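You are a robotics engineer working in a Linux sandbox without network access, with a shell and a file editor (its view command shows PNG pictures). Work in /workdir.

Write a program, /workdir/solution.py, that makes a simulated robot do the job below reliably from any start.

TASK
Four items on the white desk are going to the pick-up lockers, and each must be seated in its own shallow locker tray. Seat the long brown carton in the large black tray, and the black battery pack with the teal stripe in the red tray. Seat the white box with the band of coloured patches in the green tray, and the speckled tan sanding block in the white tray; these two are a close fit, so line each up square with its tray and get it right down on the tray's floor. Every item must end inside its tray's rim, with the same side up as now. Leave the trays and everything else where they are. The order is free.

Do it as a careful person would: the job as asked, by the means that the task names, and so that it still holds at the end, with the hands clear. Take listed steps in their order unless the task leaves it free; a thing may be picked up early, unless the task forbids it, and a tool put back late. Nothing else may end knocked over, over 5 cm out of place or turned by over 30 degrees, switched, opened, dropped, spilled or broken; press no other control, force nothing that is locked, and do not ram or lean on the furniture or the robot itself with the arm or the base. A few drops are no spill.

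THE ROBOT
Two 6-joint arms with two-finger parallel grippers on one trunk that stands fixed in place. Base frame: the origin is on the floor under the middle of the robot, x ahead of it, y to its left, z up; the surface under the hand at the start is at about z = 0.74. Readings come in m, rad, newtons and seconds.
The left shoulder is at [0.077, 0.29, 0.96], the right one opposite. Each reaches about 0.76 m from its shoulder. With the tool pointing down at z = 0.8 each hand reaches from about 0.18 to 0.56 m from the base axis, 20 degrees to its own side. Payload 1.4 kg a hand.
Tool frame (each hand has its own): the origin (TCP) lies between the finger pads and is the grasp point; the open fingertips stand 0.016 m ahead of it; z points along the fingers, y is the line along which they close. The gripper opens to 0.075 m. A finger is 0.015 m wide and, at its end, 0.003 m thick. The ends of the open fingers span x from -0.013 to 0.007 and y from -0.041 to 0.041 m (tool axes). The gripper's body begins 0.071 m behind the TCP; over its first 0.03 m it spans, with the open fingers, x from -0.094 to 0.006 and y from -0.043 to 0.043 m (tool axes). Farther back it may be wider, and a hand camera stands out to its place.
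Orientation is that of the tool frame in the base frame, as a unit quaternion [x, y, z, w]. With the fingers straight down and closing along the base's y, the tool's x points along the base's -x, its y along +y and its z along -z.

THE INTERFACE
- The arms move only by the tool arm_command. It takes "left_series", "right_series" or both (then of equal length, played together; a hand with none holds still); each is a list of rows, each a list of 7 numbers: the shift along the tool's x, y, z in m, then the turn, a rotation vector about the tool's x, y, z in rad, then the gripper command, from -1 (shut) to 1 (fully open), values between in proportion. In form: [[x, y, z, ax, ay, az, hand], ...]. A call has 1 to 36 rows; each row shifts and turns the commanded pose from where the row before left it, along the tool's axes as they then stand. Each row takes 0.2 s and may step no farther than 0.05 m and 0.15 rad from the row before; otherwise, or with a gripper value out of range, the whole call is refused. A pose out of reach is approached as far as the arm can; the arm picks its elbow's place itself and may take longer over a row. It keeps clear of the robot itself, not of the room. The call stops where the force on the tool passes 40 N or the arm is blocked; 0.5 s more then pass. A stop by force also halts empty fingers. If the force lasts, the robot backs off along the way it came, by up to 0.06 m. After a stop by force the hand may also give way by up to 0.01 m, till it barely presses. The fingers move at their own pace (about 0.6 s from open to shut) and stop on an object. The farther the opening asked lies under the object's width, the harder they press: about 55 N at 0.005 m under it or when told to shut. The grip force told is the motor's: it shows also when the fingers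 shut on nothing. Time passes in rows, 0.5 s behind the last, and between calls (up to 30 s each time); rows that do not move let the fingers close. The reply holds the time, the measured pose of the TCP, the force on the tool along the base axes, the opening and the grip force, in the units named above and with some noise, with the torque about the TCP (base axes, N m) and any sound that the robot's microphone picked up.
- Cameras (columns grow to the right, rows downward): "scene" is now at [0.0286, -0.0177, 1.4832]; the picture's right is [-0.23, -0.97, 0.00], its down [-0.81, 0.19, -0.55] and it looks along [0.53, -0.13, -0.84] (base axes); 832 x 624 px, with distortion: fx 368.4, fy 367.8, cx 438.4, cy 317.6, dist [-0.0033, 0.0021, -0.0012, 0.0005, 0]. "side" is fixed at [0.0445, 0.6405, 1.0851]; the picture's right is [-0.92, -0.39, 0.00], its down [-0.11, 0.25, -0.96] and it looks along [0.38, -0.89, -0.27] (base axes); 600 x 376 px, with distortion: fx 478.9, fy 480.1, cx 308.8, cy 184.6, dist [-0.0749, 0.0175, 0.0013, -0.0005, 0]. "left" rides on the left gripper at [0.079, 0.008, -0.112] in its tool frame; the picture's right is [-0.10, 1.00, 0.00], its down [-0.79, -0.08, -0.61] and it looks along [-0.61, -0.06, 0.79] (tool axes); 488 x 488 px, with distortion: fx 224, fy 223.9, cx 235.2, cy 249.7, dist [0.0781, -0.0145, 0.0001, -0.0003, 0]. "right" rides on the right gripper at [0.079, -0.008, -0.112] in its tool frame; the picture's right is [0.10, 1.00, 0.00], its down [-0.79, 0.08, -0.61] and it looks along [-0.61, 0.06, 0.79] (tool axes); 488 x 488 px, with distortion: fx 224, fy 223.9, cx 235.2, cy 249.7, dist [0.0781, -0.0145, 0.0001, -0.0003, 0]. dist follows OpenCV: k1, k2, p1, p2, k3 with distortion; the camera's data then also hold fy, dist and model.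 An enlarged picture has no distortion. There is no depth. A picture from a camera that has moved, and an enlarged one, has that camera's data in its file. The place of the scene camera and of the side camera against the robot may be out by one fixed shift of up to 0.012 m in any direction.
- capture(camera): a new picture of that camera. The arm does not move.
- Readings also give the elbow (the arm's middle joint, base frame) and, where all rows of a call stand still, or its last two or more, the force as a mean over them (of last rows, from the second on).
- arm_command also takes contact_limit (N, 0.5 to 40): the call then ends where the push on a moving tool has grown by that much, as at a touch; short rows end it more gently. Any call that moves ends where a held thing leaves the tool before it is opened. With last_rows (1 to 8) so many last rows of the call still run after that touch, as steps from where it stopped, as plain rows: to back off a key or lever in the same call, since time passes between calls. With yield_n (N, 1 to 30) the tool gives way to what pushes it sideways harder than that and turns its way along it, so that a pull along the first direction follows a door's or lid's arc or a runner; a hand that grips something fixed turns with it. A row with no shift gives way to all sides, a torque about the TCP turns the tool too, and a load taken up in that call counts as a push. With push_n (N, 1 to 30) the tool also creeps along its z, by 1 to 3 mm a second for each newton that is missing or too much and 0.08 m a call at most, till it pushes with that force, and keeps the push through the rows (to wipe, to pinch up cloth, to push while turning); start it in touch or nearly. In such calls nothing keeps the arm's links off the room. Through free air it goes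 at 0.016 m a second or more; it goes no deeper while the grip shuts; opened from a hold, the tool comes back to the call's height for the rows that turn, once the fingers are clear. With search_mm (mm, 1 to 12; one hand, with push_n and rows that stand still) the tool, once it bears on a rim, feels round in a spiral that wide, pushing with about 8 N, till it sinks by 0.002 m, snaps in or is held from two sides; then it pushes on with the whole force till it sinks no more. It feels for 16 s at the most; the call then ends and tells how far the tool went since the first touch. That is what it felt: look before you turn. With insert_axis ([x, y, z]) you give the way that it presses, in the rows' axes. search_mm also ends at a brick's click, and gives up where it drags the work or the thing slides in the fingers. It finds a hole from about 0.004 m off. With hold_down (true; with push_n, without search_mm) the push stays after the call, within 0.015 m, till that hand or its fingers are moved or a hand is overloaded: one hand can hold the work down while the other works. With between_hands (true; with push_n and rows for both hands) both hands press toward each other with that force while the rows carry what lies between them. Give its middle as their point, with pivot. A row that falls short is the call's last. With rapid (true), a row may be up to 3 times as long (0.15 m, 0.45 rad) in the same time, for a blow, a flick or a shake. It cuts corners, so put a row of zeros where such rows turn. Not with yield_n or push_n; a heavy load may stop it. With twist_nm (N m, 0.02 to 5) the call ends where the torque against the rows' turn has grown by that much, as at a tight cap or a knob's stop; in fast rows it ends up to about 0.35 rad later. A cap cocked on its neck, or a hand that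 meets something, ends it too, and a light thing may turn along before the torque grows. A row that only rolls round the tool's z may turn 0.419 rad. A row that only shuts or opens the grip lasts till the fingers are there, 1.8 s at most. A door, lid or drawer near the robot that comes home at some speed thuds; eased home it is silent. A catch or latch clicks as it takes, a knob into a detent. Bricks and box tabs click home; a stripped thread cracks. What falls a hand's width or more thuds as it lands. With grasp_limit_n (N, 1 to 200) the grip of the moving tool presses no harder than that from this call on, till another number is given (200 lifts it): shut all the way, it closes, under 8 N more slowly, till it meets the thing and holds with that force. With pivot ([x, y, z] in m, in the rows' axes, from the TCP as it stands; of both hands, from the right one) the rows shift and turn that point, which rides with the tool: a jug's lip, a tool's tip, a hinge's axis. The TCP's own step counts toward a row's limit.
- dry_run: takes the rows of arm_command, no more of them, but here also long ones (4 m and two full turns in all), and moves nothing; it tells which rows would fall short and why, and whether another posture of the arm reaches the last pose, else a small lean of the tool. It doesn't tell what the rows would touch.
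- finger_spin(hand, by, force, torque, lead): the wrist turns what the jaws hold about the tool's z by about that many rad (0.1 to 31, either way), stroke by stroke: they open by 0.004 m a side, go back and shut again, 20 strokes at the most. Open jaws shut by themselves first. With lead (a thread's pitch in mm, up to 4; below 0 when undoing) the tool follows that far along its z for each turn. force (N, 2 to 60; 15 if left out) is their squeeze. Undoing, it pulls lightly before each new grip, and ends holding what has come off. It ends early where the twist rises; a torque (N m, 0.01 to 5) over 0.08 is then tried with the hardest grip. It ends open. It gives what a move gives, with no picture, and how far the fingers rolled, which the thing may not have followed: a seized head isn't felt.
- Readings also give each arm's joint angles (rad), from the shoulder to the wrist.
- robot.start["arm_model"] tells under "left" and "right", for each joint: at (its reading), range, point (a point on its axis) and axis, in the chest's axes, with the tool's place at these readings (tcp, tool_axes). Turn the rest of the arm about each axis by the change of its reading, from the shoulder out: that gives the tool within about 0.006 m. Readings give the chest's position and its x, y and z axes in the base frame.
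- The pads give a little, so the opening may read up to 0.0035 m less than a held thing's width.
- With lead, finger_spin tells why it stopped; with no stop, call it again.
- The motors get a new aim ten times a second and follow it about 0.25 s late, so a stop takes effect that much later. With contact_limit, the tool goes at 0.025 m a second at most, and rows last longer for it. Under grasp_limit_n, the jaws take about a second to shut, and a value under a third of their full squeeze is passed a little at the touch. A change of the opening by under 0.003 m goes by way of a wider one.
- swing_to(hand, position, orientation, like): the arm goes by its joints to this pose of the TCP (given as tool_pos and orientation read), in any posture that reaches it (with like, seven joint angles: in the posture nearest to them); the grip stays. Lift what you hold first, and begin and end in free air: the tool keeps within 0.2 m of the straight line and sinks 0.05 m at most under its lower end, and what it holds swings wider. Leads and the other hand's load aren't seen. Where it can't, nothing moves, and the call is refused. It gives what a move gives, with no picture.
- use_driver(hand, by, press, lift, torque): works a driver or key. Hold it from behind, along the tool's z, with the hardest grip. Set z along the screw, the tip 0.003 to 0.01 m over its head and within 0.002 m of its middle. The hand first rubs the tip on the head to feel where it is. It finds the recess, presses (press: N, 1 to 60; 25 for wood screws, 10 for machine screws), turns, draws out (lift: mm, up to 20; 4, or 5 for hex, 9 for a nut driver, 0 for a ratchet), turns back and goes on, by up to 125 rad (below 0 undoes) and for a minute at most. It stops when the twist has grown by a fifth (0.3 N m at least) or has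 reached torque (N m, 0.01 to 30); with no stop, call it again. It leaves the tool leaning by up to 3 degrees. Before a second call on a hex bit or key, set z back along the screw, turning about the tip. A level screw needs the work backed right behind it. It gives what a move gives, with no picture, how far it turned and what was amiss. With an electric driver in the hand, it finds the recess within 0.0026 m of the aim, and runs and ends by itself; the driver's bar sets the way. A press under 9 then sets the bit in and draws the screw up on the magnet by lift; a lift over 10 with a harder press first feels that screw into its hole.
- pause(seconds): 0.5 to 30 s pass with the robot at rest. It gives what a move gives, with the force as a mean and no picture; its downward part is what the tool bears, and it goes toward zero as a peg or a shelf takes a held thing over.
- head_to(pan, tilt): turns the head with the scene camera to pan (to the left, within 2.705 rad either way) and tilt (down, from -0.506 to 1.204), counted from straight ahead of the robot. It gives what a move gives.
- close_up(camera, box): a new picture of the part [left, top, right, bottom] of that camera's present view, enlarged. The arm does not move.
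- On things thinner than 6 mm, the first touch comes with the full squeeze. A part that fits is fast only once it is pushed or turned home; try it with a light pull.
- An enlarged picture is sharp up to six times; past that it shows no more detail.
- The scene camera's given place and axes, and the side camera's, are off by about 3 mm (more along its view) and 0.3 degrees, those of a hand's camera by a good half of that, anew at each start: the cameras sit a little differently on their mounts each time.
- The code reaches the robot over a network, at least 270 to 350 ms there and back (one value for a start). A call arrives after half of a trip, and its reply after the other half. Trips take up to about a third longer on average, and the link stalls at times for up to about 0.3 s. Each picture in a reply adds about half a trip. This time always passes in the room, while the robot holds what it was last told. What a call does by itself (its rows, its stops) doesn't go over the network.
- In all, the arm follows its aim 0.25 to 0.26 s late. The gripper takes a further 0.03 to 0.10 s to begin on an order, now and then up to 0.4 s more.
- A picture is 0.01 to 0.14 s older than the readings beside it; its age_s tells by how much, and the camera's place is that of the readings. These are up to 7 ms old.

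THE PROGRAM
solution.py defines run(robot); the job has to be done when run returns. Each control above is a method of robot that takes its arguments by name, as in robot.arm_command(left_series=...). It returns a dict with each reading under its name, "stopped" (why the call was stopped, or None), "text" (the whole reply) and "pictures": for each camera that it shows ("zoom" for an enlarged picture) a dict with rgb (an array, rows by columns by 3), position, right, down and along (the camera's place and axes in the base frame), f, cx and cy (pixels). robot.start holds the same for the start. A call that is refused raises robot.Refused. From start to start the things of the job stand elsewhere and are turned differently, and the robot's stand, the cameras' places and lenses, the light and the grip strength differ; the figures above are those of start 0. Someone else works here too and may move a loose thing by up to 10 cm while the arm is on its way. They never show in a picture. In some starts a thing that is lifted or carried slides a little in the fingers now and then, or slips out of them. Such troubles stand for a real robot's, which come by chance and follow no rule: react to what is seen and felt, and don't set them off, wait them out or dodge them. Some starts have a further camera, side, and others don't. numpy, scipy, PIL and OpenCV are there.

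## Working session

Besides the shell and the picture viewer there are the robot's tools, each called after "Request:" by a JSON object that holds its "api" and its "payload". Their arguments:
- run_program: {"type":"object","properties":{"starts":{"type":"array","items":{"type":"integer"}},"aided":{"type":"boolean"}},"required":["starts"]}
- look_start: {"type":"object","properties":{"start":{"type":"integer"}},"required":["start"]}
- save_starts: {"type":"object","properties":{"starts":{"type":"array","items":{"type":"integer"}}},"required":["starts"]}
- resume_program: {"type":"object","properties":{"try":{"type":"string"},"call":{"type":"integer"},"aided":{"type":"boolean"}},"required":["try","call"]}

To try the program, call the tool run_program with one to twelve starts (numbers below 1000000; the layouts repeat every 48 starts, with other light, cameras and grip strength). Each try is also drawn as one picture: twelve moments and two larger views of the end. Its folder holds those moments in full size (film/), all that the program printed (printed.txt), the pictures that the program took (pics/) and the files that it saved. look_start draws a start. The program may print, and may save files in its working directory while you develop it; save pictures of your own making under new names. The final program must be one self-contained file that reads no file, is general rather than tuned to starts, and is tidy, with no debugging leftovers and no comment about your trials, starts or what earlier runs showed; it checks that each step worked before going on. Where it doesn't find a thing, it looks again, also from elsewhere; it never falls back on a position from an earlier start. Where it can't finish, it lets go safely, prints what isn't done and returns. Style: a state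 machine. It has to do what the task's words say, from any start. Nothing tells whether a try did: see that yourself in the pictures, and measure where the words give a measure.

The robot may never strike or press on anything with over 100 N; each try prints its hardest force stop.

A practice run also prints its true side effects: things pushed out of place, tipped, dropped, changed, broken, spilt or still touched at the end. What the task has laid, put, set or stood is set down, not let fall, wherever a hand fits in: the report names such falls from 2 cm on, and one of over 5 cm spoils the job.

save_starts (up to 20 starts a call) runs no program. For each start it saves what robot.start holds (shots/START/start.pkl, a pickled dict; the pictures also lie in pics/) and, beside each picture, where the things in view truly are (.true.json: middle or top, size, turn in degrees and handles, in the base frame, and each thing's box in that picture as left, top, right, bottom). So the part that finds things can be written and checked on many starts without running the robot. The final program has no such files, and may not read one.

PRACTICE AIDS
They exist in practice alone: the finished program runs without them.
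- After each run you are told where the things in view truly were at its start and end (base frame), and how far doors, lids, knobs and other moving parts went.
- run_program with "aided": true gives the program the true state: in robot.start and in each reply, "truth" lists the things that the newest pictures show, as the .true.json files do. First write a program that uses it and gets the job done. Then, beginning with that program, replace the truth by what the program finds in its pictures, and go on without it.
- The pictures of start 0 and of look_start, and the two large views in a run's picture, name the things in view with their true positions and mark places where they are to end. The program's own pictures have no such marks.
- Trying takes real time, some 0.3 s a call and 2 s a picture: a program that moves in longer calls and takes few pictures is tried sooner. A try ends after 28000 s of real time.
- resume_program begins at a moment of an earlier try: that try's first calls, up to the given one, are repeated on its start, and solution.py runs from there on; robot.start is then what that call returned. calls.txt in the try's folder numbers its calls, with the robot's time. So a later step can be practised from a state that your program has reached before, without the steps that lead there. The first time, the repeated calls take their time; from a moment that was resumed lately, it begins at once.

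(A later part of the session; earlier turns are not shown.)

```bash
cd /workdir && cat src/d_hand.py src/e_arm.py src/f_desk.py
```

```text
# ---------------------------------------------------------------- the gripper's shape (tool axes)

FULL_OPENING = 0.075
FINGER_FRONT = 0.007
# Cuts across a finger: their z, the x of the slanted back edge, and the finger's thickness.
FINGER_SECTIONS = ((0.016, -0.010, 0.003), (0.006, -0.021, 0.005), (-0.008, -0.036, 0.010),
                   (-0.024, -0.053, 0.020), (-0.036, -0.066, 0.032), (-0.066, -0.094, 0.034))


def finger_outline(opening, side):
    return np.array([[(x, side * (opening / 2 + y), z) for x in (back, FINGER_FRONT) for y in (0, thickness)]
                     for z, back, thickness in FINGER_SECTIONS])


def hand_spheres(opening):
    """Rows of x, y, z and radius that outline the fingers, the gripper's body and its camera."""
    fingers = np.vstack([finger_outline(opening, side).reshape(-1, 3) for side in (-1, 1)])
    body = [(x, y, -0.09, 0.02) for x in (-0.076, -0.044, -0.012) for y in (-0.028, 0, 0.028)]
    rest = [(-0.044, 0, -0.13, 0.038), (-0.044, 0, -0.166, 0.04), (0.04, 0, -0.125, 0.01), (0.088, 0, -0.123, 0.02)]
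    return np.vstack([np.c_[fingers, np.zeros(len(fingers))], body, rest])


def hide(view, hulls, angle=0.02):
    """Marks the part of a hand camera's view that some convex bodies cover, and an angle round them."""
    mask, margin = np.zeros_like(view.hidden), 2 * int(view.focal * angle) + 1
    for hull in hulls:
        fill_hull(mask, view.project(hull, view.mount))
    view.hidden |= cv2.dilate(mask, np.ones((margin, margin), np.uint8))


def hide_palm(view):
    hide(view, [list(itertools.product((-0.094, 0.014), (-0.055, 0.055), (-0.062, -0.10)))])


def hide_fingers(view, opening):
    outlines = [finger_outline(opening, side) for side in (-1, 1)]
    hide(view, [np.vstack(pair) for sections in outlines for pair in zip(sections, sections[1:])])


# ---------------------------------------------------------------- the arms

class Kinematics:
    """One arm in closed form.  Joint values here are: swing, shoulder pitch from upright, elbow bend,
    wrist pitch, wrist side angle and tool roll."""
    SHOULDER_OUT = 0.02
    UPPER_ARM = 0.264
    FOREARM = np.hypot(0.245, 0.06)
    FOREARM_RISE = np.arctan2(0.06, 0.245)
    WRIST = 0.074
    WRIST_IN_TOOL = np.array([-0.044, 0.0, -0.1664])
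    LOW = np.array([-1.6, -1.50, FOREARM_RISE + 0.1, -1.53, -1.5, -2.05])
    HIGH = np.array([1.6, 2.03, 3.0, 1.53, 1.5, 2.05])

    def __init__(self, base):
        self.base = np.asarray(base, float)

    def solve(self, tools):
        """Joint values for tool poses, and by how much each pose lies within the stretched arm's reach."""
        x, z = tools[..., :3, 0], tools[..., :3, 2]
        wrist = tools[..., :3, 3] + tools[..., :3, :3] @ self.WRIST_IN_TOOL - self.base
        swing = np.arctan2(wrist[..., 1], wrist[..., 0])
        outward = np.stack([np.cos(swing), np.sin(swing), 0 * swing], axis=-1)
        sideways = np.cross(UP, outward)
        pitch = np.arctan2(-z[..., 2], np.sum(z * outward, axis=-1))
        side = np.arcsin(np.clip(np.sum(z * sideways, axis=-1), -1, 1))
        under = -np.sin(pitch)[..., None] * outward - np.cos(pitch)[..., None] * UP
        roll = np.arctan2(np.sum(np.cross(under, x) * z, axis=-1), np.sum(under * x, axis=-1))
        out = np.hypot(wrist[..., 0], wrist[..., 1]) - self.SHOULDER_OUT - self.WRIST * np.cos(pitch)
        up = wrist[..., 2] + self.WRIST * np.sin(pitch)
        cosine = (out ** 2 + up ** 2 - self.UPPER_ARM ** 2 - self.FOREARM ** 2) / (2 * self.UPPER_ARM * self.FOREARM)
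        bend = np.arccos(np.clip(cosine, -1, 1))
        shoulder = np.arctan2(out, up) - np.arctan2(self.FOREARM * np.sin(bend),
                                                    self.UPPER_ARM + self.FOREARM * np.cos(bend))
        elbow = bend + self.FOREARM_RISE
        joints = np.stack([swing, shoulder, elbow, pitch - shoulder - elbow + np.pi / 2, side, roll], axis=-1)
        return joints, self.UPPER_ARM + self.FOREARM - np.hypot(out, up)

    def play(self, joints):
        """The angle between the joints and the nearest end of their ranges; the straight elbow doesn't count."""
        return np.minimum(np.delete(joints - self.LOW, 2, axis=-1).min(axis=-1), (self.HIGH - joints).min(axis=-1))

    def links(self, joints):
        """The places of the elbow and of the wrist's pitch joint."""
        swing, shoulder, elbow = np.moveaxis(joints[..., :3, None], -2, 0)
        outward = np.concatenate([np.cos(swing), np.sin(swing), 0 * swing], axis=-1)
        forearm = shoulder + elbow - self.FOREARM_RISE
        elbow_at = (self.base + outward * (self.SHOULDER_OUT + self.UPPER_ARM * np.sin(shoulder))
                    + UP * self.UPPER_ARM * np.cos(shoulder))
        return elbow_at, elbow_at + self.FOREARM * (outward * np.sin(forearm) + UP * np.cos(forearm))

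    def tool(self, joints):
        wrist = rot(UP * joints[0]) @ rot([0, joints[1:4].sum() - np.pi / 2, 0])
        axes = wrist @ rot(UP * joints[4]) @ rot([0, np.pi / 2, 0]) @ rot(UP * joints[5])
        return pose(self.links(joints)[1] + wrist[:, 0] * self.WRIST - axes @ self.WRIST_IN_TOOL, axes)


class Halted(Exception):
    """A move ended early."""


class Arm:
    """Steers one arm by its true pose, which is its reading plus the error last seen by its camera."""
    PARKED = np.array([0.0, -0.9, 2.12, 1.13, 0.0, 0.0])
    FRICTION = np.radians([0.19, 0.68, 0.34, 0.28, 0.2, 0.21])    # how far each moving joint trails its aim
    MOST_SAG = 0.1
    MOST_FORCE = 22
    FULL_REACH = 0.0035    # reach to spare; as the elbow straightens, the force readings become useless
    EASY_REACH = 0.008
    CLOSE_UP = [44, 0, 444, 340]

    def __init__(self, robot, side):
        self.robot, self.side, self.reply = robot, side, robot.start
        points = np.array(robot.start["arm_model"][side]["point"]) + robot.start["chest position"]
        self.kinematics = Kinematics((*points[0, :2], points[1, 2]))
        self.mount = inverse(self.reading) @ View(robot.start["pictures"][side]).camera
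        self.command, self.grip = self.reading, 1.0
        self.error, self.sag = np.zeros(6), np.zeros(6)
        self.last_seen = None    # the reading at which the camera last found the tool's true pose
        self.located = self.parked = self.settled = False

    @property
    def reading(self):
        axes = Rotation.from_quat(self.reply[self.side + "_orientation"]).as_matrix()
        return pose(self.reply[self.side + "_tool_pos"], axes)

    @property
    def tool(self):
        return nudged(self.reading, self.error)

    @property
    def opening(self):
        return self.reply[self.side + "_grip_width"]

    def as_read(self, tools):
        """What the readings would be with the tool truly at these poses."""
        readings = np.array(tools)
        readings[..., :3, 3] -= self.error[:3]
        readings[..., :3, :3] = rot(-self.error[3:]) @ readings[..., :3, :3]
        return readings

    def solve(self, tools):
        """Joint values that bring the tool truly to these poses, and the reach to spare."""
        return self.kinematics.solve(self.as_read(tools))

    def drawn_in(self, tools, spare=EASY_REACH):
        """The poses, moved toward the shoulder where they leave less reach to spare than given."""
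        tools = np.array(tools)
        for _ in range(4):
            excess = np.maximum(spare - self.solve(tools)[1], 0)
            tools[..., :3, 3] += unit((self.kinematics.base - tools[..., :3, 3]) * (1, 1, 0)) * excess[..., None]
        return tools

    def joint_path(self, *stations):
        """Poses on straight lines through the given joint values."""
        return [nudged(self.kinematics.tool(joints), self.error) for start, end in zip(stations, stations[1:])
                for joints in np.linspace(start, end, 2 + int(np.abs(end - start).max() / 0.08))[1:]]

    def send(self, commands, **options):
        stations = [self.command]
        for command in commands:
            stations += between(stations[-1], command, 0.045, 0.14)
        self.settled = False
        for first in range(0, len(stations) - 1, 36):
            batch = stations[first:first + 37]
            rows = [[*offset(inverse(start) @ end, pose()).tolist(), self.grip] for start, end in zip(batch, batch[1:])]
            self.reply = self.robot.arm_command(**{self.side + "_series": rows}, **options)
            self.command = batch[-1]
            fell_short = any("out of reach" in key for key in self.reply)
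            if self.reply["stopped"] or (fell_short and gap(self.command, self.reading)[0] > 0.05):
                self.command = self.reading
                raise Halted(self.reply["stopped"] or "out of reach")

    def follow(self, path, **options):
        """Moves along true poses.  Each soft joint is aimed ahead by its sag and by its friction,
        and turns slowly under a load, so that the tool doesn't dip."""
        self.settle()
        here = self.kinematics.solve(self.reading)[0]
        lag = self.kinematics.solve(self.command)[0] - here
        self.sag = self.sag.clip(lag - self.FRICTION, lag + self.FRICTION).clip(-self.MOST_SAG, self.MOST_SAG)
        lead, commands, pace = lag - self.sag, [], 0.03 if self.grip < 0 else 0.09
        for station in self.solve(path)[0]:
            lead = np.clip(lead + self.FRICTION * (station - here) / 0.003, -self.FRICTION, self.FRICTION)
            commands += [self.kinematics.tool(np.clip(joints + self.sag + lead, Kinematics.LOW, Kinematics.HIGH))
                         for joints in np.linspace(here, station, 2 + int(np.abs(station - here)[1:4].max() / pace))[1:]]
            here = station
        self.parked = False
        self.send(commands, **options)
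        self.settle()
        if np.linalg.norm(self.reply[self.side + "_wrist_force"]) > self.MOST_FORCE:
            self.relax()
            raise Halted("the hand presses on something")

    def move_to(self, tool, step=0.015, **options):
        self.settle()
        self.follow(between(self.tool, self.drawn_in(tool, self.FULL_REACH), step, 4 * step), **options)

    def rise(self, height):
        self.settle()
        self.steer(self.drawn_in(shifted(self.tool, UP * height)), 0.008, 0.01, 2)

    def relax(self):
        """Aims the motors at where the tool is, so that it neither presses nor bears its load."""
        self.settle()
        self.send([self.reading])
        self.sag = np.zeros(6)

    def settle(self):
        """Waits until the arm stands still."""
        for _ in range(8):
            if self.settled:
                return
            before = self.reading
            self.reply = self.robot.pause(seconds=0.5)
            self.settled = np.all(gap(before, self.reading) < (0.0005, 0.004))

    def steer(self, tool, tolerance, step=0.006, rounds=3, **options):
        """Moves to a pose, and corrects by the readings until it is within the tolerance."""
        tool = self.drawn_in(tool, self.FULL_REACH)
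        for _ in range(rounds):
            self.settle()
            if np.all(gap(tool, self.tool) < (tolerance, 8 * tolerance)):
                return
            self.move_to(tool, step, **options)
            if "contact_limit" in options and self.tool[2, 3] > tool[2, 3] + 0.021:
                self.relax()
                raise Halted("the hand rests on something")

    def set_opening(self, opening, **options):
        self.grip = float(np.clip(2 * opening / FULL_OPENING - 1, -1, 1))
        self.send([self.command], **options)
        self.settle()

    def open_to(self, opening):
        """Opens the fingers.  If something stops them from outside, they give way again so as not to lift it."""
        self.set_opening(opening)
        if self.opening < opening - 0.002:
            self.set_opening(self.opening - 0.0035)

    def park(self):
        """Folds the arm straight back toward its shoulder, then swings it out of the head camera's view."""
        if not self.parked:
            self.settle()
            joints = self.solve(self.tool)[0]
            self.follow(self.joint_path(joints, np.r_[joints[0], self.PARKED[1:]], self.PARKED))
            self.parked = True
            self.settle()
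            if gap(self.command, self.reading)[0] > 0.008:
                self.command = self.reading

    def picture(self):
        """A view from the hand's camera, placed by the true pose of the tool."""
        self.settle()
        self.reply = {**self.reply, **self.robot.close_up(camera=self.side, box=self.CLOSE_UP)}
        view = View(self.reply["pictures"]["zoom"], self.mount)
        view.camera = self.tool @ self.mount
        hide_palm(view)
        return view


# ---------------------------------------------------------------- the map of the desk

@dataclass
class Obstacle:
    """A box about the middle of its underside; a hollow one has only the walls of a tray."""
    frame: np.ndarray
    size: tuple
    hollow: bool = False

    def distance(self, points):
        half = np.array(self.size) / 2
        beyond = np.abs(apply(inverse(self.frame), points) - UP * half[2]) - half
        across = np.linalg.norm(np.maximum(beyond[..., :2], 0), axis=-1) + np.minimum(beyond[..., :2].max(axis=-1), 0)
        if self.hollow:
            across = np.maximum(across, -across - TRAY_WALL)
        return (np.hypot(np.maximum(across, 0), np.maximum(beyond[..., 2], 0))
                + np.minimum(np.maximum(across, beyond[..., 2]), 0))


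def obstacle(name, frame):
    return Obstacle(frame, SHAPES[name].size, SHAPES[name].hollow)


def underside(name):
    """Points spread over an item's underside."""
    length, width, _ = SHAPES[name].size
    along = np.linspace(-length / 2, length / 2, 2 + int(length / 0.015))
    return np.array(list(itertools.product(along, np.linspace(-width / 2, width / 2, 5), [0.0])))


def room_in_tray(name, local, tray=None):
    """How far an item's underside, posed in the frame of a tray (its own by default), stays inside the rim."""
    inner = np.array(SHAPES[tray or TRAY_OF[name]].size[:2]) / 2 - TRAY_WALL
    return np.min(inner - np.abs(corners_of(name, local)[:4, :2]))


@dataclass
class Sighting:
    """What a hand picture tells: the tool's true pose, the things' poses, and how well each thing fits."""
    tool: np.ndarray
    things: dict
    fits: dict

    @property
    def quality(self):
        return sum(fit.edges * fit.count for fit in self.fits.values()) / (5 + sum(fit.count for fit in self.fits.values()))

    @property
    def support(self):
        """How many more edge pieces are found than chance would give."""
        return sum((fit.edges - 0.25) * fit.count for fit in self.fits.values())


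class Desk:
    """Where the desk and the things on it are, as the cameras last showed."""
    WORK_AREA = np.array([0.49, 0.5])
    # Furniture round the work area, from the desk's near left corner: ranges of x and y, and height.
    FURNITURE = {"tent": ((0.068, 0.8), (-1.1, -0.505), 1.0), "spools": ((0.5, 0.8), (-0.505, 0.0), 0.4),
                 "left rack foot": ((0.435, 0.8), (-0.075, -0.055), 0.015),
                 "right rack foot": ((0.435, 0.8), (-0.505, -0.485), 0.015),
                 "side table": ((0.0, 0.8), (0.09, 0.8), 0.15), "lamp": ((0.1, 0.8), (0.23, 0.8), 0.6)}
    SEARCH_ORDER = ("green tray", "red tray", "black tray", "carton", "battery",
                    "sanding block", "white tray", "white box")
    LOOK_ALIKE = {"battery": "black tray", "sanding block": "carton", "white box": "white tray"}
    LEAST_SCORE = {**dict.fromkeys(SHAPES, 0.42), "black tray": 0.3, "white box": 0.48}
    GOOD_SCORE = 0.55

    def __init__(self):
        self.corner = None
        self.things = {}

    def inset(self, points):
        """How far points lie inside the work area."""
        inward = (points[..., :2] - self.corner) * (1, -1)
        return np.minimum(inward, self.WORK_AREA - inward).min(axis=-1)

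    def obstacles(self, *leave_out):
        result = {name: obstacle(name, frame) for name, frame in without(self.things, *leave_out).items()}
        for name, (xs, ys, height) in self.FURNITURE.items():
            middle = self.corner + (np.mean(xs), np.mean(ys))
            result[name] = Obstacle(flat_pose(*middle, 0.0), (np.ptp(xs), np.ptp(ys), height))
        return result

    def overlaps(self, name, frame, other, depth=0.012):
        """Whether a thing at this pose would reach that far into another's footprint."""
        footprint = Obstacle(flat_pose(*self.things[other][:2, 3], yaw_of(self.things[other]), 0.0),
                             (*SHAPES[other].size[:2], 2.0))
        return footprint.distance(apply(frame, underside(name))).min() < -depth

    def trays_under(self, name, frame):
        return [other for other in self.things
                if name in TRAY_OF and SHAPES[other].hollow and self.overlaps(name, frame, other, 0.002)]

    def freedom(self, name, shift, turn_degrees):
        """The spread of a thing's pose.  Only an item on or in a tray may stand higher or askew."""
        if self.trays_under(name, self.things[name]):
            return spread(shift, turn_degrees)
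        return level_spread(shift, turn_degrees)

    def is_seated(self, name):
        if name not in self.things or TRAY_OF[name] not in self.things:
            return False
        local = inverse(self.things[TRAY_OF[name]]) @ self.things[name]
        heights = corners_of(name, local)[:4, 2] - TRAY_FLOOR
        return room_in_tray(name, local) > -0.002 and heights.max() < 0.0065

    def search(self, view, names):
        """Finds the named things in a view of the desk; those that it doesn't show leave the map.
        A thing's known pose is preferred, and of two things that would share a place the surer one stays.
        Known trays are checked last, when it is clear which items hide parts of them."""
        finder = OutlineFinder(view, self.inset)
        for name in sorted((name for name in self.SEARCH_ORDER if name in names),
                           key=lambda name: SHAPES[name].hollow and name in self.things):
            known = self.things.pop(name, None)
            alike = {other: match(view, view.camera, other, frame, self.things).certainty
                     for other, frame in self.things.items() if SHAPES[other].hollow == SHAPES[name].hollow}
            found = [] if known is None else [(*self.fit_level(view, name, known), 1.14)]
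            if known is None or found[0][1].certainty < self.GOOD_SCORE:
                taken, rival = view.hidden.copy(), self.LOOK_ALIKE.get(name)
                if rival in self.things:
                    fill_hull(taken, view.project(corners_of(rival, self.things[rival])))
                occupied = [self.things[other][:2, 3] for other in alike if alike[other] > self.LEAST_SCORE[other]]
                found += [(*self.fit_resting(view, name, frame), 1.0)
                          for frame in finder.candidates(name, 5, taken, occupied)]
            for frame, fit, _ in sorted(found, key=lambda entry: -entry[1].certainty * entry[2]):
                in_the_way = [other for other in alike if self.overlaps(name, frame, other)]
                if fit.certainty > max([self.LEAST_SCORE[name]] + [alike[other] for other in in_the_way]):
                    self.things = {**without(self.things, *in_the_way), name: frame}
                    break

    def fit_level(self, view, name, frame):
        return settle_on_edges(view, view.carrier, name, frame, level_spread(0.004, 2), self.things)

    def fit_resting(self, view, name, frame):
        """The best pose near one on the desk.  Over a tray, an item stands on its floor or lies on its rim."""
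        trays = self.trays_under(name, frame)
        if not trays:
            return self.fit_level(view, name, frame)
        top, rim = pose(UP * SHAPES[name].size[2]), SHAPES[trays[0]].size[2]
        sight = (view.camera - frame @ top)[:3, 3]
        rise, to_tray = sight / sight[2], inverse(self.things[trays[0]])
        on_floor, fit = self.fit_level(view, name, shifted(frame, rise * TRAY_FLOOR))
        if fit.certainty > self.GOOD_SCORE and room_in_tray(name, to_tray @ on_floor, trays[0]) > -0.004:
            return on_floor, fit
        starts = [shifted(frame @ top @ turned(*tilt) @ inverse(top), rise * 0.6 * rim)
                  for tilt in ((13, 0), (-13, 0), (0, 7), (0, -7))] + [shifted(frame, rise * rim)]
        on_rim = [settle_on_edges(view, view.carrier, name, start, spread((0.005, 0.005, 0.002), 3), self.things)
                  for start in starts]
        on_rim = [found for found in on_rim if room_in_tray(name, to_tray @ found[0], trays[0]) < 0.004]
        return max([(on_floor, fit)] + on_rim, key=lambda found: found[1].certainty)

    def locate_hand(self, view, expected, deviation, held):
        """Finds the hand in the map, first near the expected pose and then farther off; a pose that is farther
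        off needs much more support from the picture.  held: the item in the hand, posed in the tool's axes."""
        best = self.sighting(view, expected, deviation, expected, held)
        wide = spread(0.008, 2.5)
        to_beat = best.support + 3 + 12 * np.mean(1 - deviation / wide)
        for turn in ((0, 0, 0), (0, 4, 0), (0, -4, 0), (4, 0, 0), (-4, 0, 0)):
            if best.quality > 0.48:
                break
            other = self.sighting(view, nudged(expected, spread(0.0, turn)), wide, expected, held)
            if other.support > to_beat:
                best, to_beat = other, other.support + 3
        return best

    def sighting(self, view, tool, deviation, expected, held):
        things = without(self.things, *held)
        for scale in (1.0, 0.4):
            occluders = {name: tool @ frame for name, frame in held.items()}
            tool = seek_carrier(view, tool, deviation * scale, things, occluders)
        hand = Guess(tool, 1.5 * deviation, expected)
        guesses = {name: Guess(frame, self.freedom(name, 0.0015, 0.8)) for name, frame in things.items()}
        fit_edges(view, hand, guesses, occluders)
        things = {name: guess.pose for name, guess in guesses.items()}
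        return Sighting(hand.pose, things, {name: match(view, hand.pose @ view.mount, name, frame, {**things, **occluders})
                                            for name, frame in things.items()})
```

```bash
cd /workdir && cat src/b_vision.py
```

```text
# ---------------------------------------------------------------- pictures and edge models

class View:
    """An enlarged picture with its camera; the camera's x, y, z are right, down and along.
    mount is the camera's pose on what carries it."""

    def __init__(self, picture, mount=None):
        self.mount = pose() if mount is None else mount
        self.rgb = np.ascontiguousarray(picture["rgb"]).astype(np.float32)
        self.smooth = cv2.GaussianBlur(self.rgb, (0, 0), 0.8)
        self.focal = float(picture["f"])
        self.centre = np.array([picture["cx"], picture["cy"]], float)
        axes = np.column_stack([picture["right"], picture["down"], picture["along"]])
        self.camera = pose(picture["position"], Rotation.from_matrix(axes).as_matrix())
        self.hidden = np.zeros(self.rgb.shape[:2], np.uint8)
        brightest = np.maximum(np.percentile(self.smooth[::2, ::2, :2], 99.5, axis=(0, 1)), 200)
        self.glare = np.all(self.smooth[..., :2] > brightest - 12, axis=2).astype(np.float32)
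        self._colours = {}

    @property
    def carrier(self):
        return self.camera @ inverse(self.mount)

    def project(self, points, camera=None):
        camera = self.camera if camera is None else camera
        local = (np.asarray(points) - camera[:3, 3]) @ camera[:3, :3]
        return self.centre + self.focal * local[..., :2] / np.maximum(local[..., 2:], 1e-3)

    def shows(self, pixels, border=3):
        height, width = self.hidden.shape
        u, v = np.rint(pixels).astype(int).T
        inside = (u >= border) & (u < width - border) & (v >= border) & (v < height - border)
        return inside & (self.hidden[np.clip(v, 0, height - 1), np.clip(u, 0, width - 1)] == 0)

    def colour(self, name):
        """How much each pixel looks like the named thing, from 0 to 1."""
        if not self._colours:
            self._colours = colour_maps(cv2.GaussianBlur(self.rgb, (0, 0), 1.5))
        return self._colours[name]

    def side_colour(self, name):
        """The same for an item's sides, which keep their colour where glare bleaches its top."""
        return self.colour("carton") if name in ("carton", "sanding block") else 1 - self.colour("carton")


def ramp(values, low, high):
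    return np.clip((values - low) / (high - low), 0, 1).astype(np.float32)


def colour_maps(rgb):
    """Colour likelihoods.  The light's tint is taken, for each brightness, from the pale pixels."""
    top = rgb.max(axis=2)
    pale = rgb.min(axis=2) > 0.72 * top
    levels, tints = [], []
    for level in range(60, 256, 15):
        band = rgb[::2, ::2][(pale & (np.abs(top - level) < 12))[::2, ::2]]
        if len(band) > 150:
            levels.append(level)
            tints.append(np.median(band / band.max(axis=1, keepdims=True), axis=0))
    if levels:
        rgb = rgb / np.dstack([np.interp(top, levels, channel) for channel in np.transpose(tints)])
    red, green, blue = np.moveaxis(rgb.astype(np.float32), 2, 0)
    top = rgb.max(axis=2) + 8
    vivid = 1 - (rgb.min(axis=2) + 8) / top
    warmth = (red - blue) / top
    yellowish = ramp((green - blue) / (np.abs(red - blue) + 3), 0.15, 0.3) * ramp(red - green, -4, 2)
    white = ramp(vivid, 0.3, 0.15) * ramp(top, 50, 80) * ramp(red - blue, 30, 15)
    teal = ramp((np.minimum(green, blue * 1.25) - red) / top, 0.1, 0.25) * ramp((green - blue) / top, -0.1, 0)
    return {
        "carton": yellowish * ramp(warmth, 0.25, 0.4),
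        "sanding block": yellowish * ramp(red - blue, 5, 14) * ramp(top, 90, 140),
        "battery": np.maximum(ramp(top, 200, 140) * ramp(vivid, 0.45, 0.3), teal),
        "white box": white,
        "black tray": ramp(top, 85, 55) * ramp(vivid, 0.5, 0.35),
        "red tray": ramp((red - np.maximum(green, blue)) / top, 0.4, 0.55),
        "green tray": ramp((green - np.maximum(red, blue)) / top, 0.15, 0.3),
        "white tray": white,
    }


def sample(image, pixels):
    grid = np.asarray(pixels, np.float32).reshape(-1, pixels.shape[-2], 2)
    values = cv2.remap(image, grid, None, cv2.INTER_LINEAR, borderMode=cv2.BORDER_REPLICATE)
    return values.reshape(pixels.shape[:-1] + image.shape[2:])


class EdgeModel:
    """Short pieces of a thing's edges, about the middle of its underside."""
    PIECE = 0.007

    def __init__(self, shape):
        half, height = np.array(shape.size[:2]) / 2, shape.size[2]
        walls = []
        for axis, sign in itertools.product((0, 1), (-1, 1)):
            out = sign * np.eye(3)[axis]
            walls.append((out * half[axis], np.eye(3)[1 - axis] * (half[1 - axis] - shape.corner - 0.001), out))
        if shape.corner > 0.005:
            for angle in np.radians(np.arange(22.5, 360, 45)):
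                out = np.array([np.cos(angle), np.sin(angle), 0])
                centre = np.sign(out) * np.r_[half - shape.corner, 0]
                walls.append((centre + out * shape.corner * 0.98, np.cross(UP, out) * shape.corner * 0.35, out))
        edges = []
        for foot, reach, out in walls:
            edges.append((foot + UP * height, reach, UP, out, shape.upper, True))
            edges.append((foot, reach, -UP, out, shape.lower, True))
            edges += [(foot + UP * z, reach, out, out, 0.0, False) for z in shape.lines]
            if shape.hollow:
                edges.append((foot - out * TRAY_WALL + UP * height, reach, UP, -out, shape.upper, False))
        if not shape.hollow:
            for x, y in itertools.product((-1, 1), repeat=2):
                edges.append(((x * half[0], y * half[1], height / 2), UP * (height / 2 - shape.upper - 0.001),
                              (x, 0, 0), (0, y, 0), shape.corner, True))
        rows = []
        for middle, reach, *rest in edges:
            count = max(1, round(2 * np.linalg.norm(reach) / self.PIECE))
            rows += [np.hstack([middle + reach * ((2 * k + 1) / count - 1), reach / count, *rest])
                     for k in range(count)]
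        self.point, self.half_piece, self.face_a, self.face_b, self.radius, outer = np.split(
            np.array(rows), [3, 6, 9, 12, 13], axis=1)
        self.distinct = outer[:, 0] * shape.distinct
        grid = np.array(list(itertools.product(np.linspace(-0.8, 0.8, 7), np.linspace(-0.75, 0.75, 5))))
        self.top = np.c_[grid * half, np.full(len(grid), TRAY_FLOOR if shape.hollow else height)]
        self.sides, self.side_normals = np.stack([(foot + along * reach + UP * 0.7 * height, out)
                                                  for foot, reach, out in walls[:4]
                                                  for along in np.linspace(-0.8, 0.8, 9)], axis=1)

    def seen_from(self, eye):
        """Which pieces face the eye, where their rounded edges appear, how crisp they are,
        and how surely the thing's colour ends at them."""
        sight = unit(eye - self.point)
        a = np.sum(sight * self.face_a, axis=1, keepdims=True)
        b = np.sum(sight * self.face_b, axis=1, keepdims=True)
        crease = (a > 0) & (b > 0)
        normal = unit(np.where(crease, self.face_a + self.face_b, np.abs(b) * self.face_a + np.abs(a) * self.face_b))
        points = self.point + self.radius * (normal - self.face_a - self.face_b)
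        crisp = np.where(crease, 1 / (1 + (self.radius / 0.002) ** 2), 1.0)
        return (np.maximum(a, b) > 0.06)[:, 0], points, crisp[:, 0], self.distinct * ~crease[:, 0]


MODELS = {name: EdgeModel(shape) for name, shape in SHAPES.items()}


def solids(name):
    """The boxes (low corner, high corner) that make up a thing."""
    length, width, height = SHAPES[name].size
    x, y, w = length / 2, width / 2, TRAY_WALL
    if not SHAPES[name].hollow:
        return [((-x, -y, 0), (x, y, height))]
    return [((-x, -y, 0), (w - x, y, height)), ((x - w, -y, 0), (x, y, height)),
            ((-x, -y, 0), (x, w - y, height)), ((-x, y - w, 0), (x, y, height))]


def covered(points, eye, things):
    """Which points lie behind one of the things (name: pose), seen from the eye."""
    result = np.zeros(len(points), bool)
    for name, frame in things.items():
        local = inverse(frame)
        start, end = apply(local, points), apply(local, eye)
        way = np.where(np.abs(end - start) < 1e-9, 1e-9, end - start)
        grow = 0.0 if SHAPES[name].hollow else 0.0008
        for low, high in solids(name):
            a, b = (np.array(low) - grow - start) / way, (np.array(high) + grow - start) / way
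            near, far = np.minimum(a, b).max(axis=1), np.maximum(a, b).min(axis=1)
            result |= (near < far) & (far > 0) & (near < 1)
    return result


class Pieces:
    """The edge pieces of some things (name: pose) that a view shows, and the picture's edges beside them."""

    def __init__(self, view, camera, things, occluders):
        parts = []
        everything = {**occluders, **things}
        for index, (name, frame) in enumerate(things.items()):
            model = MODELS[name]
            keep, points, crisp, distinct = model.seen_from(apply(inverse(frame), camera[:3, 3]))
            world = apply(frame, points)
            first, last = (view.project(apply(frame, points + s * model.half_piece), camera) for s in (-1, 1))
            keep &= view.shows(first) & view.shows(last) & (np.linalg.norm(last - first, axis=1) > 2)
            keep &= (world - camera[:3, 3]) @ camera[:3, 2] > 0.02
            if keep.any():
                keep &= ~covered(world, camera[:3, 3], without(everything, name))
            normal = unit(last - first) @ np.array([[0.0, 1.0], [-1.0, 0.0]])
            middle = view.project(apply(frame, UP * SHAPES[name].size[2] / 2), camera)
            normal *= np.where(np.sum(normal * (first - middle), axis=1, keepdims=True) < 0, -1, 1)
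            parts.append([part[keep] for part in (np.full(len(keep), index), points, world, crisp, distinct,
                                                  (last - first) / 2, normal)])
        (self.owner, self.points, self.world, self.crisp, self.distinct,
         self.tangent, self.normal) = map(np.concatenate, zip(*parts))
        self.pixels = view.project(self.world, camera)
        self.view, self.names = view, list(things)
        self.places = self.strength = None

    def __len__(self):
        return len(self.points)

    def search(self, reach):
        """Finds the edges within reach pixels across each piece: their places and strengths."""
        across = np.arange(-reach - 4, reach + 5, dtype=float)
        along = np.linspace(-1, 1, 7)
        grid = (self.pixels[:, None, None] + along[:, None, None] * self.tangent[:, None, None]
                + across[:, None] * self.normal[:, None, None])
        profile = sample(self.view.smooth, grid).mean(axis=1)
        slope = (profile[:, 2:] - profile[:, :-2]) / 2
        size = np.sqrt(np.mean(slope ** 2, axis=2))
        sharp = np.sqrt(np.mean((slope[:, 3:-3] - (slope[:, :-6] + slope[:, 6:]) / 2) ** 2, axis=2))
        before, here, after = size[:, 2:-4], size[:, 3:-3], size[:, 4:-2]
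        contrast = np.minimum(here, sharp) * ((here > before) & (here >= after))
        strength = contrast ** 2 / (contrast ** 2 + 1.0) * (0.55 + 0.45 * contrast / (contrast + 8))
        for index in np.unique(self.owner[self.distinct > 0]):
            own = self.owner == index
            colour = sample(self.view.colour(self.names[index]), grid[own, 3])
            ends_here = ramp(colour[:, 1:-7] - colour[:, 7:-1], 0.0, 0.5)
            strength[own] *= 1 - self.distinct[own, None] * (1 - ends_here)
        places = across[4:-4] + np.clip((after - before) / (2 * (2 * here - before - after) + 1e-6), -0.5, 0.5)
        best = np.argsort(-strength, axis=1)[:, :10]
        self.places = np.take_along_axis(places, best, 1)
        self.strength = np.take_along_axis(strength, best, 1)

    def slopes(self, world, camera, origin):
        """Pixels that each piece moves across itself for a nudge of its thing about the origin."""
        local = apply(inverse(camera), world)
        depth = local[:, 2:]
        slope = np.c_[self.normal, -np.sum(self.normal * local[:, :2] / depth, axis=1)]
        slope = slope * self.view.focal / depth @ camera[:3, :3].T
        return np.c_[slope, np.cross(world - origin, slope)]


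@dataclass
class Guess:
    """A pose to be refined, with the pose expected beforehand and its spread."""
    pose: np.ndarray
    spread: np.ndarray
    prior: np.ndarray = None

    def __post_init__(self):
        if self.prior is None:
            self.prior = self.pose


FIXED = spread(1e-6, 1e-4)


def best_step(pieces, slopes, deviation):
    """An annealed random search for the nudge that puts the most pieces on strong edges."""
    random = np.random.default_rng(0)
    typical = np.sqrt(np.mean((slopes * deviation) ** 2) * 6)
    reach = int(np.clip(3 * typical, 6, 50))
    pieces.search(reach)
    ticks = np.arange(-reach - 2, reach + 2.25, 0.5)
    steps = random.normal(size=(2500, 6)) * deviation
    steps[0] = 0
    rows = np.arange(len(pieces))
    for width in np.geomspace(max(1.5, typical / 4), 1.1, 5):
        nearness = np.exp(-0.5 * ((ticks[:, None] - pieces.places[:, None]) / width) ** 2)
        table = ((pieces.strength[:, None] ** 2 * nearness).max(axis=2) * pieces.crisp[:, None]).astype(np.float32)
        table[:, [0, -1]] = 0
        columns = np.clip((steps @ slopes.T - ticks[0]) * 2 + 0.5, 0, len(ticks) - 1).astype(int)
        score = table[rows, columns].mean(axis=1) - 0.002 * np.sum((steps / deviation) ** 2, axis=1)
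        parents = steps[np.argsort(-score)[:50]]
        firmness = slopes.T @ slopes / len(pieces) / (0.5 * width) ** 2 + np.diag(4 / deviation ** 2)
        scatter = np.linalg.inv(np.linalg.cholesky(firmness))
        steps = np.vstack([parents, np.repeat(parents, 24, axis=0) + random.normal(size=(1200, 6)) @ scatter])
    return parents[0]


def seek_thing(view, camera, name, frame, deviation, occluders):
    pieces = Pieces(view, camera, {name: frame}, occluders)
    if len(pieces) < 6:
        return frame
    return nudged(frame, best_step(pieces, pieces.slopes(pieces.world, camera, frame[:3, 3]), deviation))


def seek_carrier(view, carrier, deviation, things, occluders):
    camera = carrier @ view.mount
    pieces = Pieces(view, camera, things, occluders)
    if len(pieces) < 6:
        return carrier
    return nudged(carrier, best_step(pieces, -pieces.slopes(pieces.world, camera, carrier[:3, 3]), deviation))


def fit_edges(view, carrier, guesses, occluders, widths=(1.6, 1.0)):
    """Refines the guesses for the camera's carrier and the things together, in place, until the things'
    edges lie on those of the picture.  widths: the blur (pixels) allowed in each round."""
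    unknowns = [carrier] + list(guesses.values())
    stiffness = np.concatenate([1 / guess.spread ** 2 for guess in unknowns])
    for width in widths:
        things = {name: guess.pose for name, guess in guesses.items()}
        pieces = Pieces(view, carrier.pose @ view.mount, things, occluders)
        if not len(pieces):
            return
        pieces.search(int(2.5 * width + 2))
        for _ in range(4):
            camera = carrier.pose @ view.mount
            frames = np.array([guess.pose for guess in unknowns[1:]])[pieces.owner]
            world = np.einsum("nij,nj->ni", frames[:, :3, :3], pieces.points) + frames[:, :3, 3]
            moved = np.sum((view.project(world, camera) - pieces.pixels) * pieces.normal, axis=1)
            misses = pieces.places - moved[:, None]
            odds = pieces.strength ** 2 * np.exp(-0.5 * (misses / width) ** 2)
            total = odds.sum(axis=1) + 1e-12
            weight = pieces.crisp * total / (total + 0.08) / (width ** 2 + 0.5)
            rows = np.zeros((len(pieces), len(unknowns), 6))
            rows[:, 0] = -pieces.slopes(world, camera, carrier.pose[:3, 3])
            rows[np.arange(len(pieces)), pieces.owner + 1] = pieces.slopes(world, camera, frames[:, :3, 3])
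            rows = rows.reshape(len(pieces), -1)
            pull = stiffness * np.concatenate([offset(guess.prior, guess.pose) for guess in unknowns])
            pull += rows.T @ (weight * (odds * misses).sum(axis=1) / total)
            steps = np.linalg.solve(np.diag(stiffness) + rows.T @ (rows * weight[:, None]), pull)
            for guess, step in zip(unknowns, steps.reshape(-1, 6)):
                guess.pose = nudged(guess.pose, step)


@dataclass
class Match:
    """How well a thing fits a picture: the shares of its edges and of its colour that are found,
    and how many of its edge pieces are in sight."""
    edges: float
    colour: float
    count: float

    @property
    def score(self):
        return self.edges * min(1.0, 0.4 + self.colour)

    @property
    def certainty(self):
        return self.score * min(1.0, self.count / 25)


def match(view, camera, name, frame, occluders):
    pieces, model, eye = Pieces(view, camera, {name: frame}, occluders), MODELS[name], camera[:3, 3]
    if len(pieces) < 4:
        return Match(0.0, 0.0, 0.0)
    pieces.search(4)
    found = (pieces.strength * np.exp(-0.5 * (pieces.places / 1.3) ** 2)).max(axis=1)

    def share(colour, points, facing=True):
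        world = apply(frame, points)
        pixels = view.project(world, camera)
        free = facing & view.shows(pixels) & ~covered(world, eye, without(occluders, name))
        free &= (sample(view.glare, pixels) < 0.5) | (name not in PALE)
        return sample(colour, pixels[free]).mean() if free.sum() > 4 else 1.0

    filled = any(TRAY_OF.get(item) == name and np.linalg.norm((place - frame)[:2, 3]) < 0.03
                 for item, place in occluders.items())
    colour, weights = 1.0 if filled else share(view.colour(name), model.top), pieces.crisp
    if name in TRAY_OF:
        facing = np.sum(unit(apply(inverse(frame), eye) - model.sides) * model.side_normals, axis=1) > 0.2
        colour = min(colour, share(view.side_colour(name), model.sides, facing))
        bleached = np.minimum(*(sample(view.glare, pieces.pixels + way * pieces.normal) for way in (-4, 4)))
        weights = weights * (1 - 0.65 * bleached)
    return Match(float(np.average(found, weights=weights)), float(colour), float(weights.sum()))


def settle_on_edges(view, carrier, name, frame, deviation, occluders):
    """The best pose of one thing near the given one, and how well it fits."""
    camera = carrier @ view.mount
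    guess = Guess(seek_thing(view, camera, name, frame, deviation, occluders), 2 * deviation, frame)
    fit_edges(view, Guess(carrier, FIXED), {name: guess}, occluders)
    return guess.pose, match(view, camera, name, guess.pose, occluders)


def level_spread(shift, turn_degrees):
    return spread((shift, shift, 1e-6), (1e-4, 1e-4, turn_degrees))


def fill_hull(mask, pixels):
    cv2.fillConvexPoly(mask, cv2.convexHull(np.rint(np.clip(pixels, -5000, 5000)).astype(np.int32)), 1)
```

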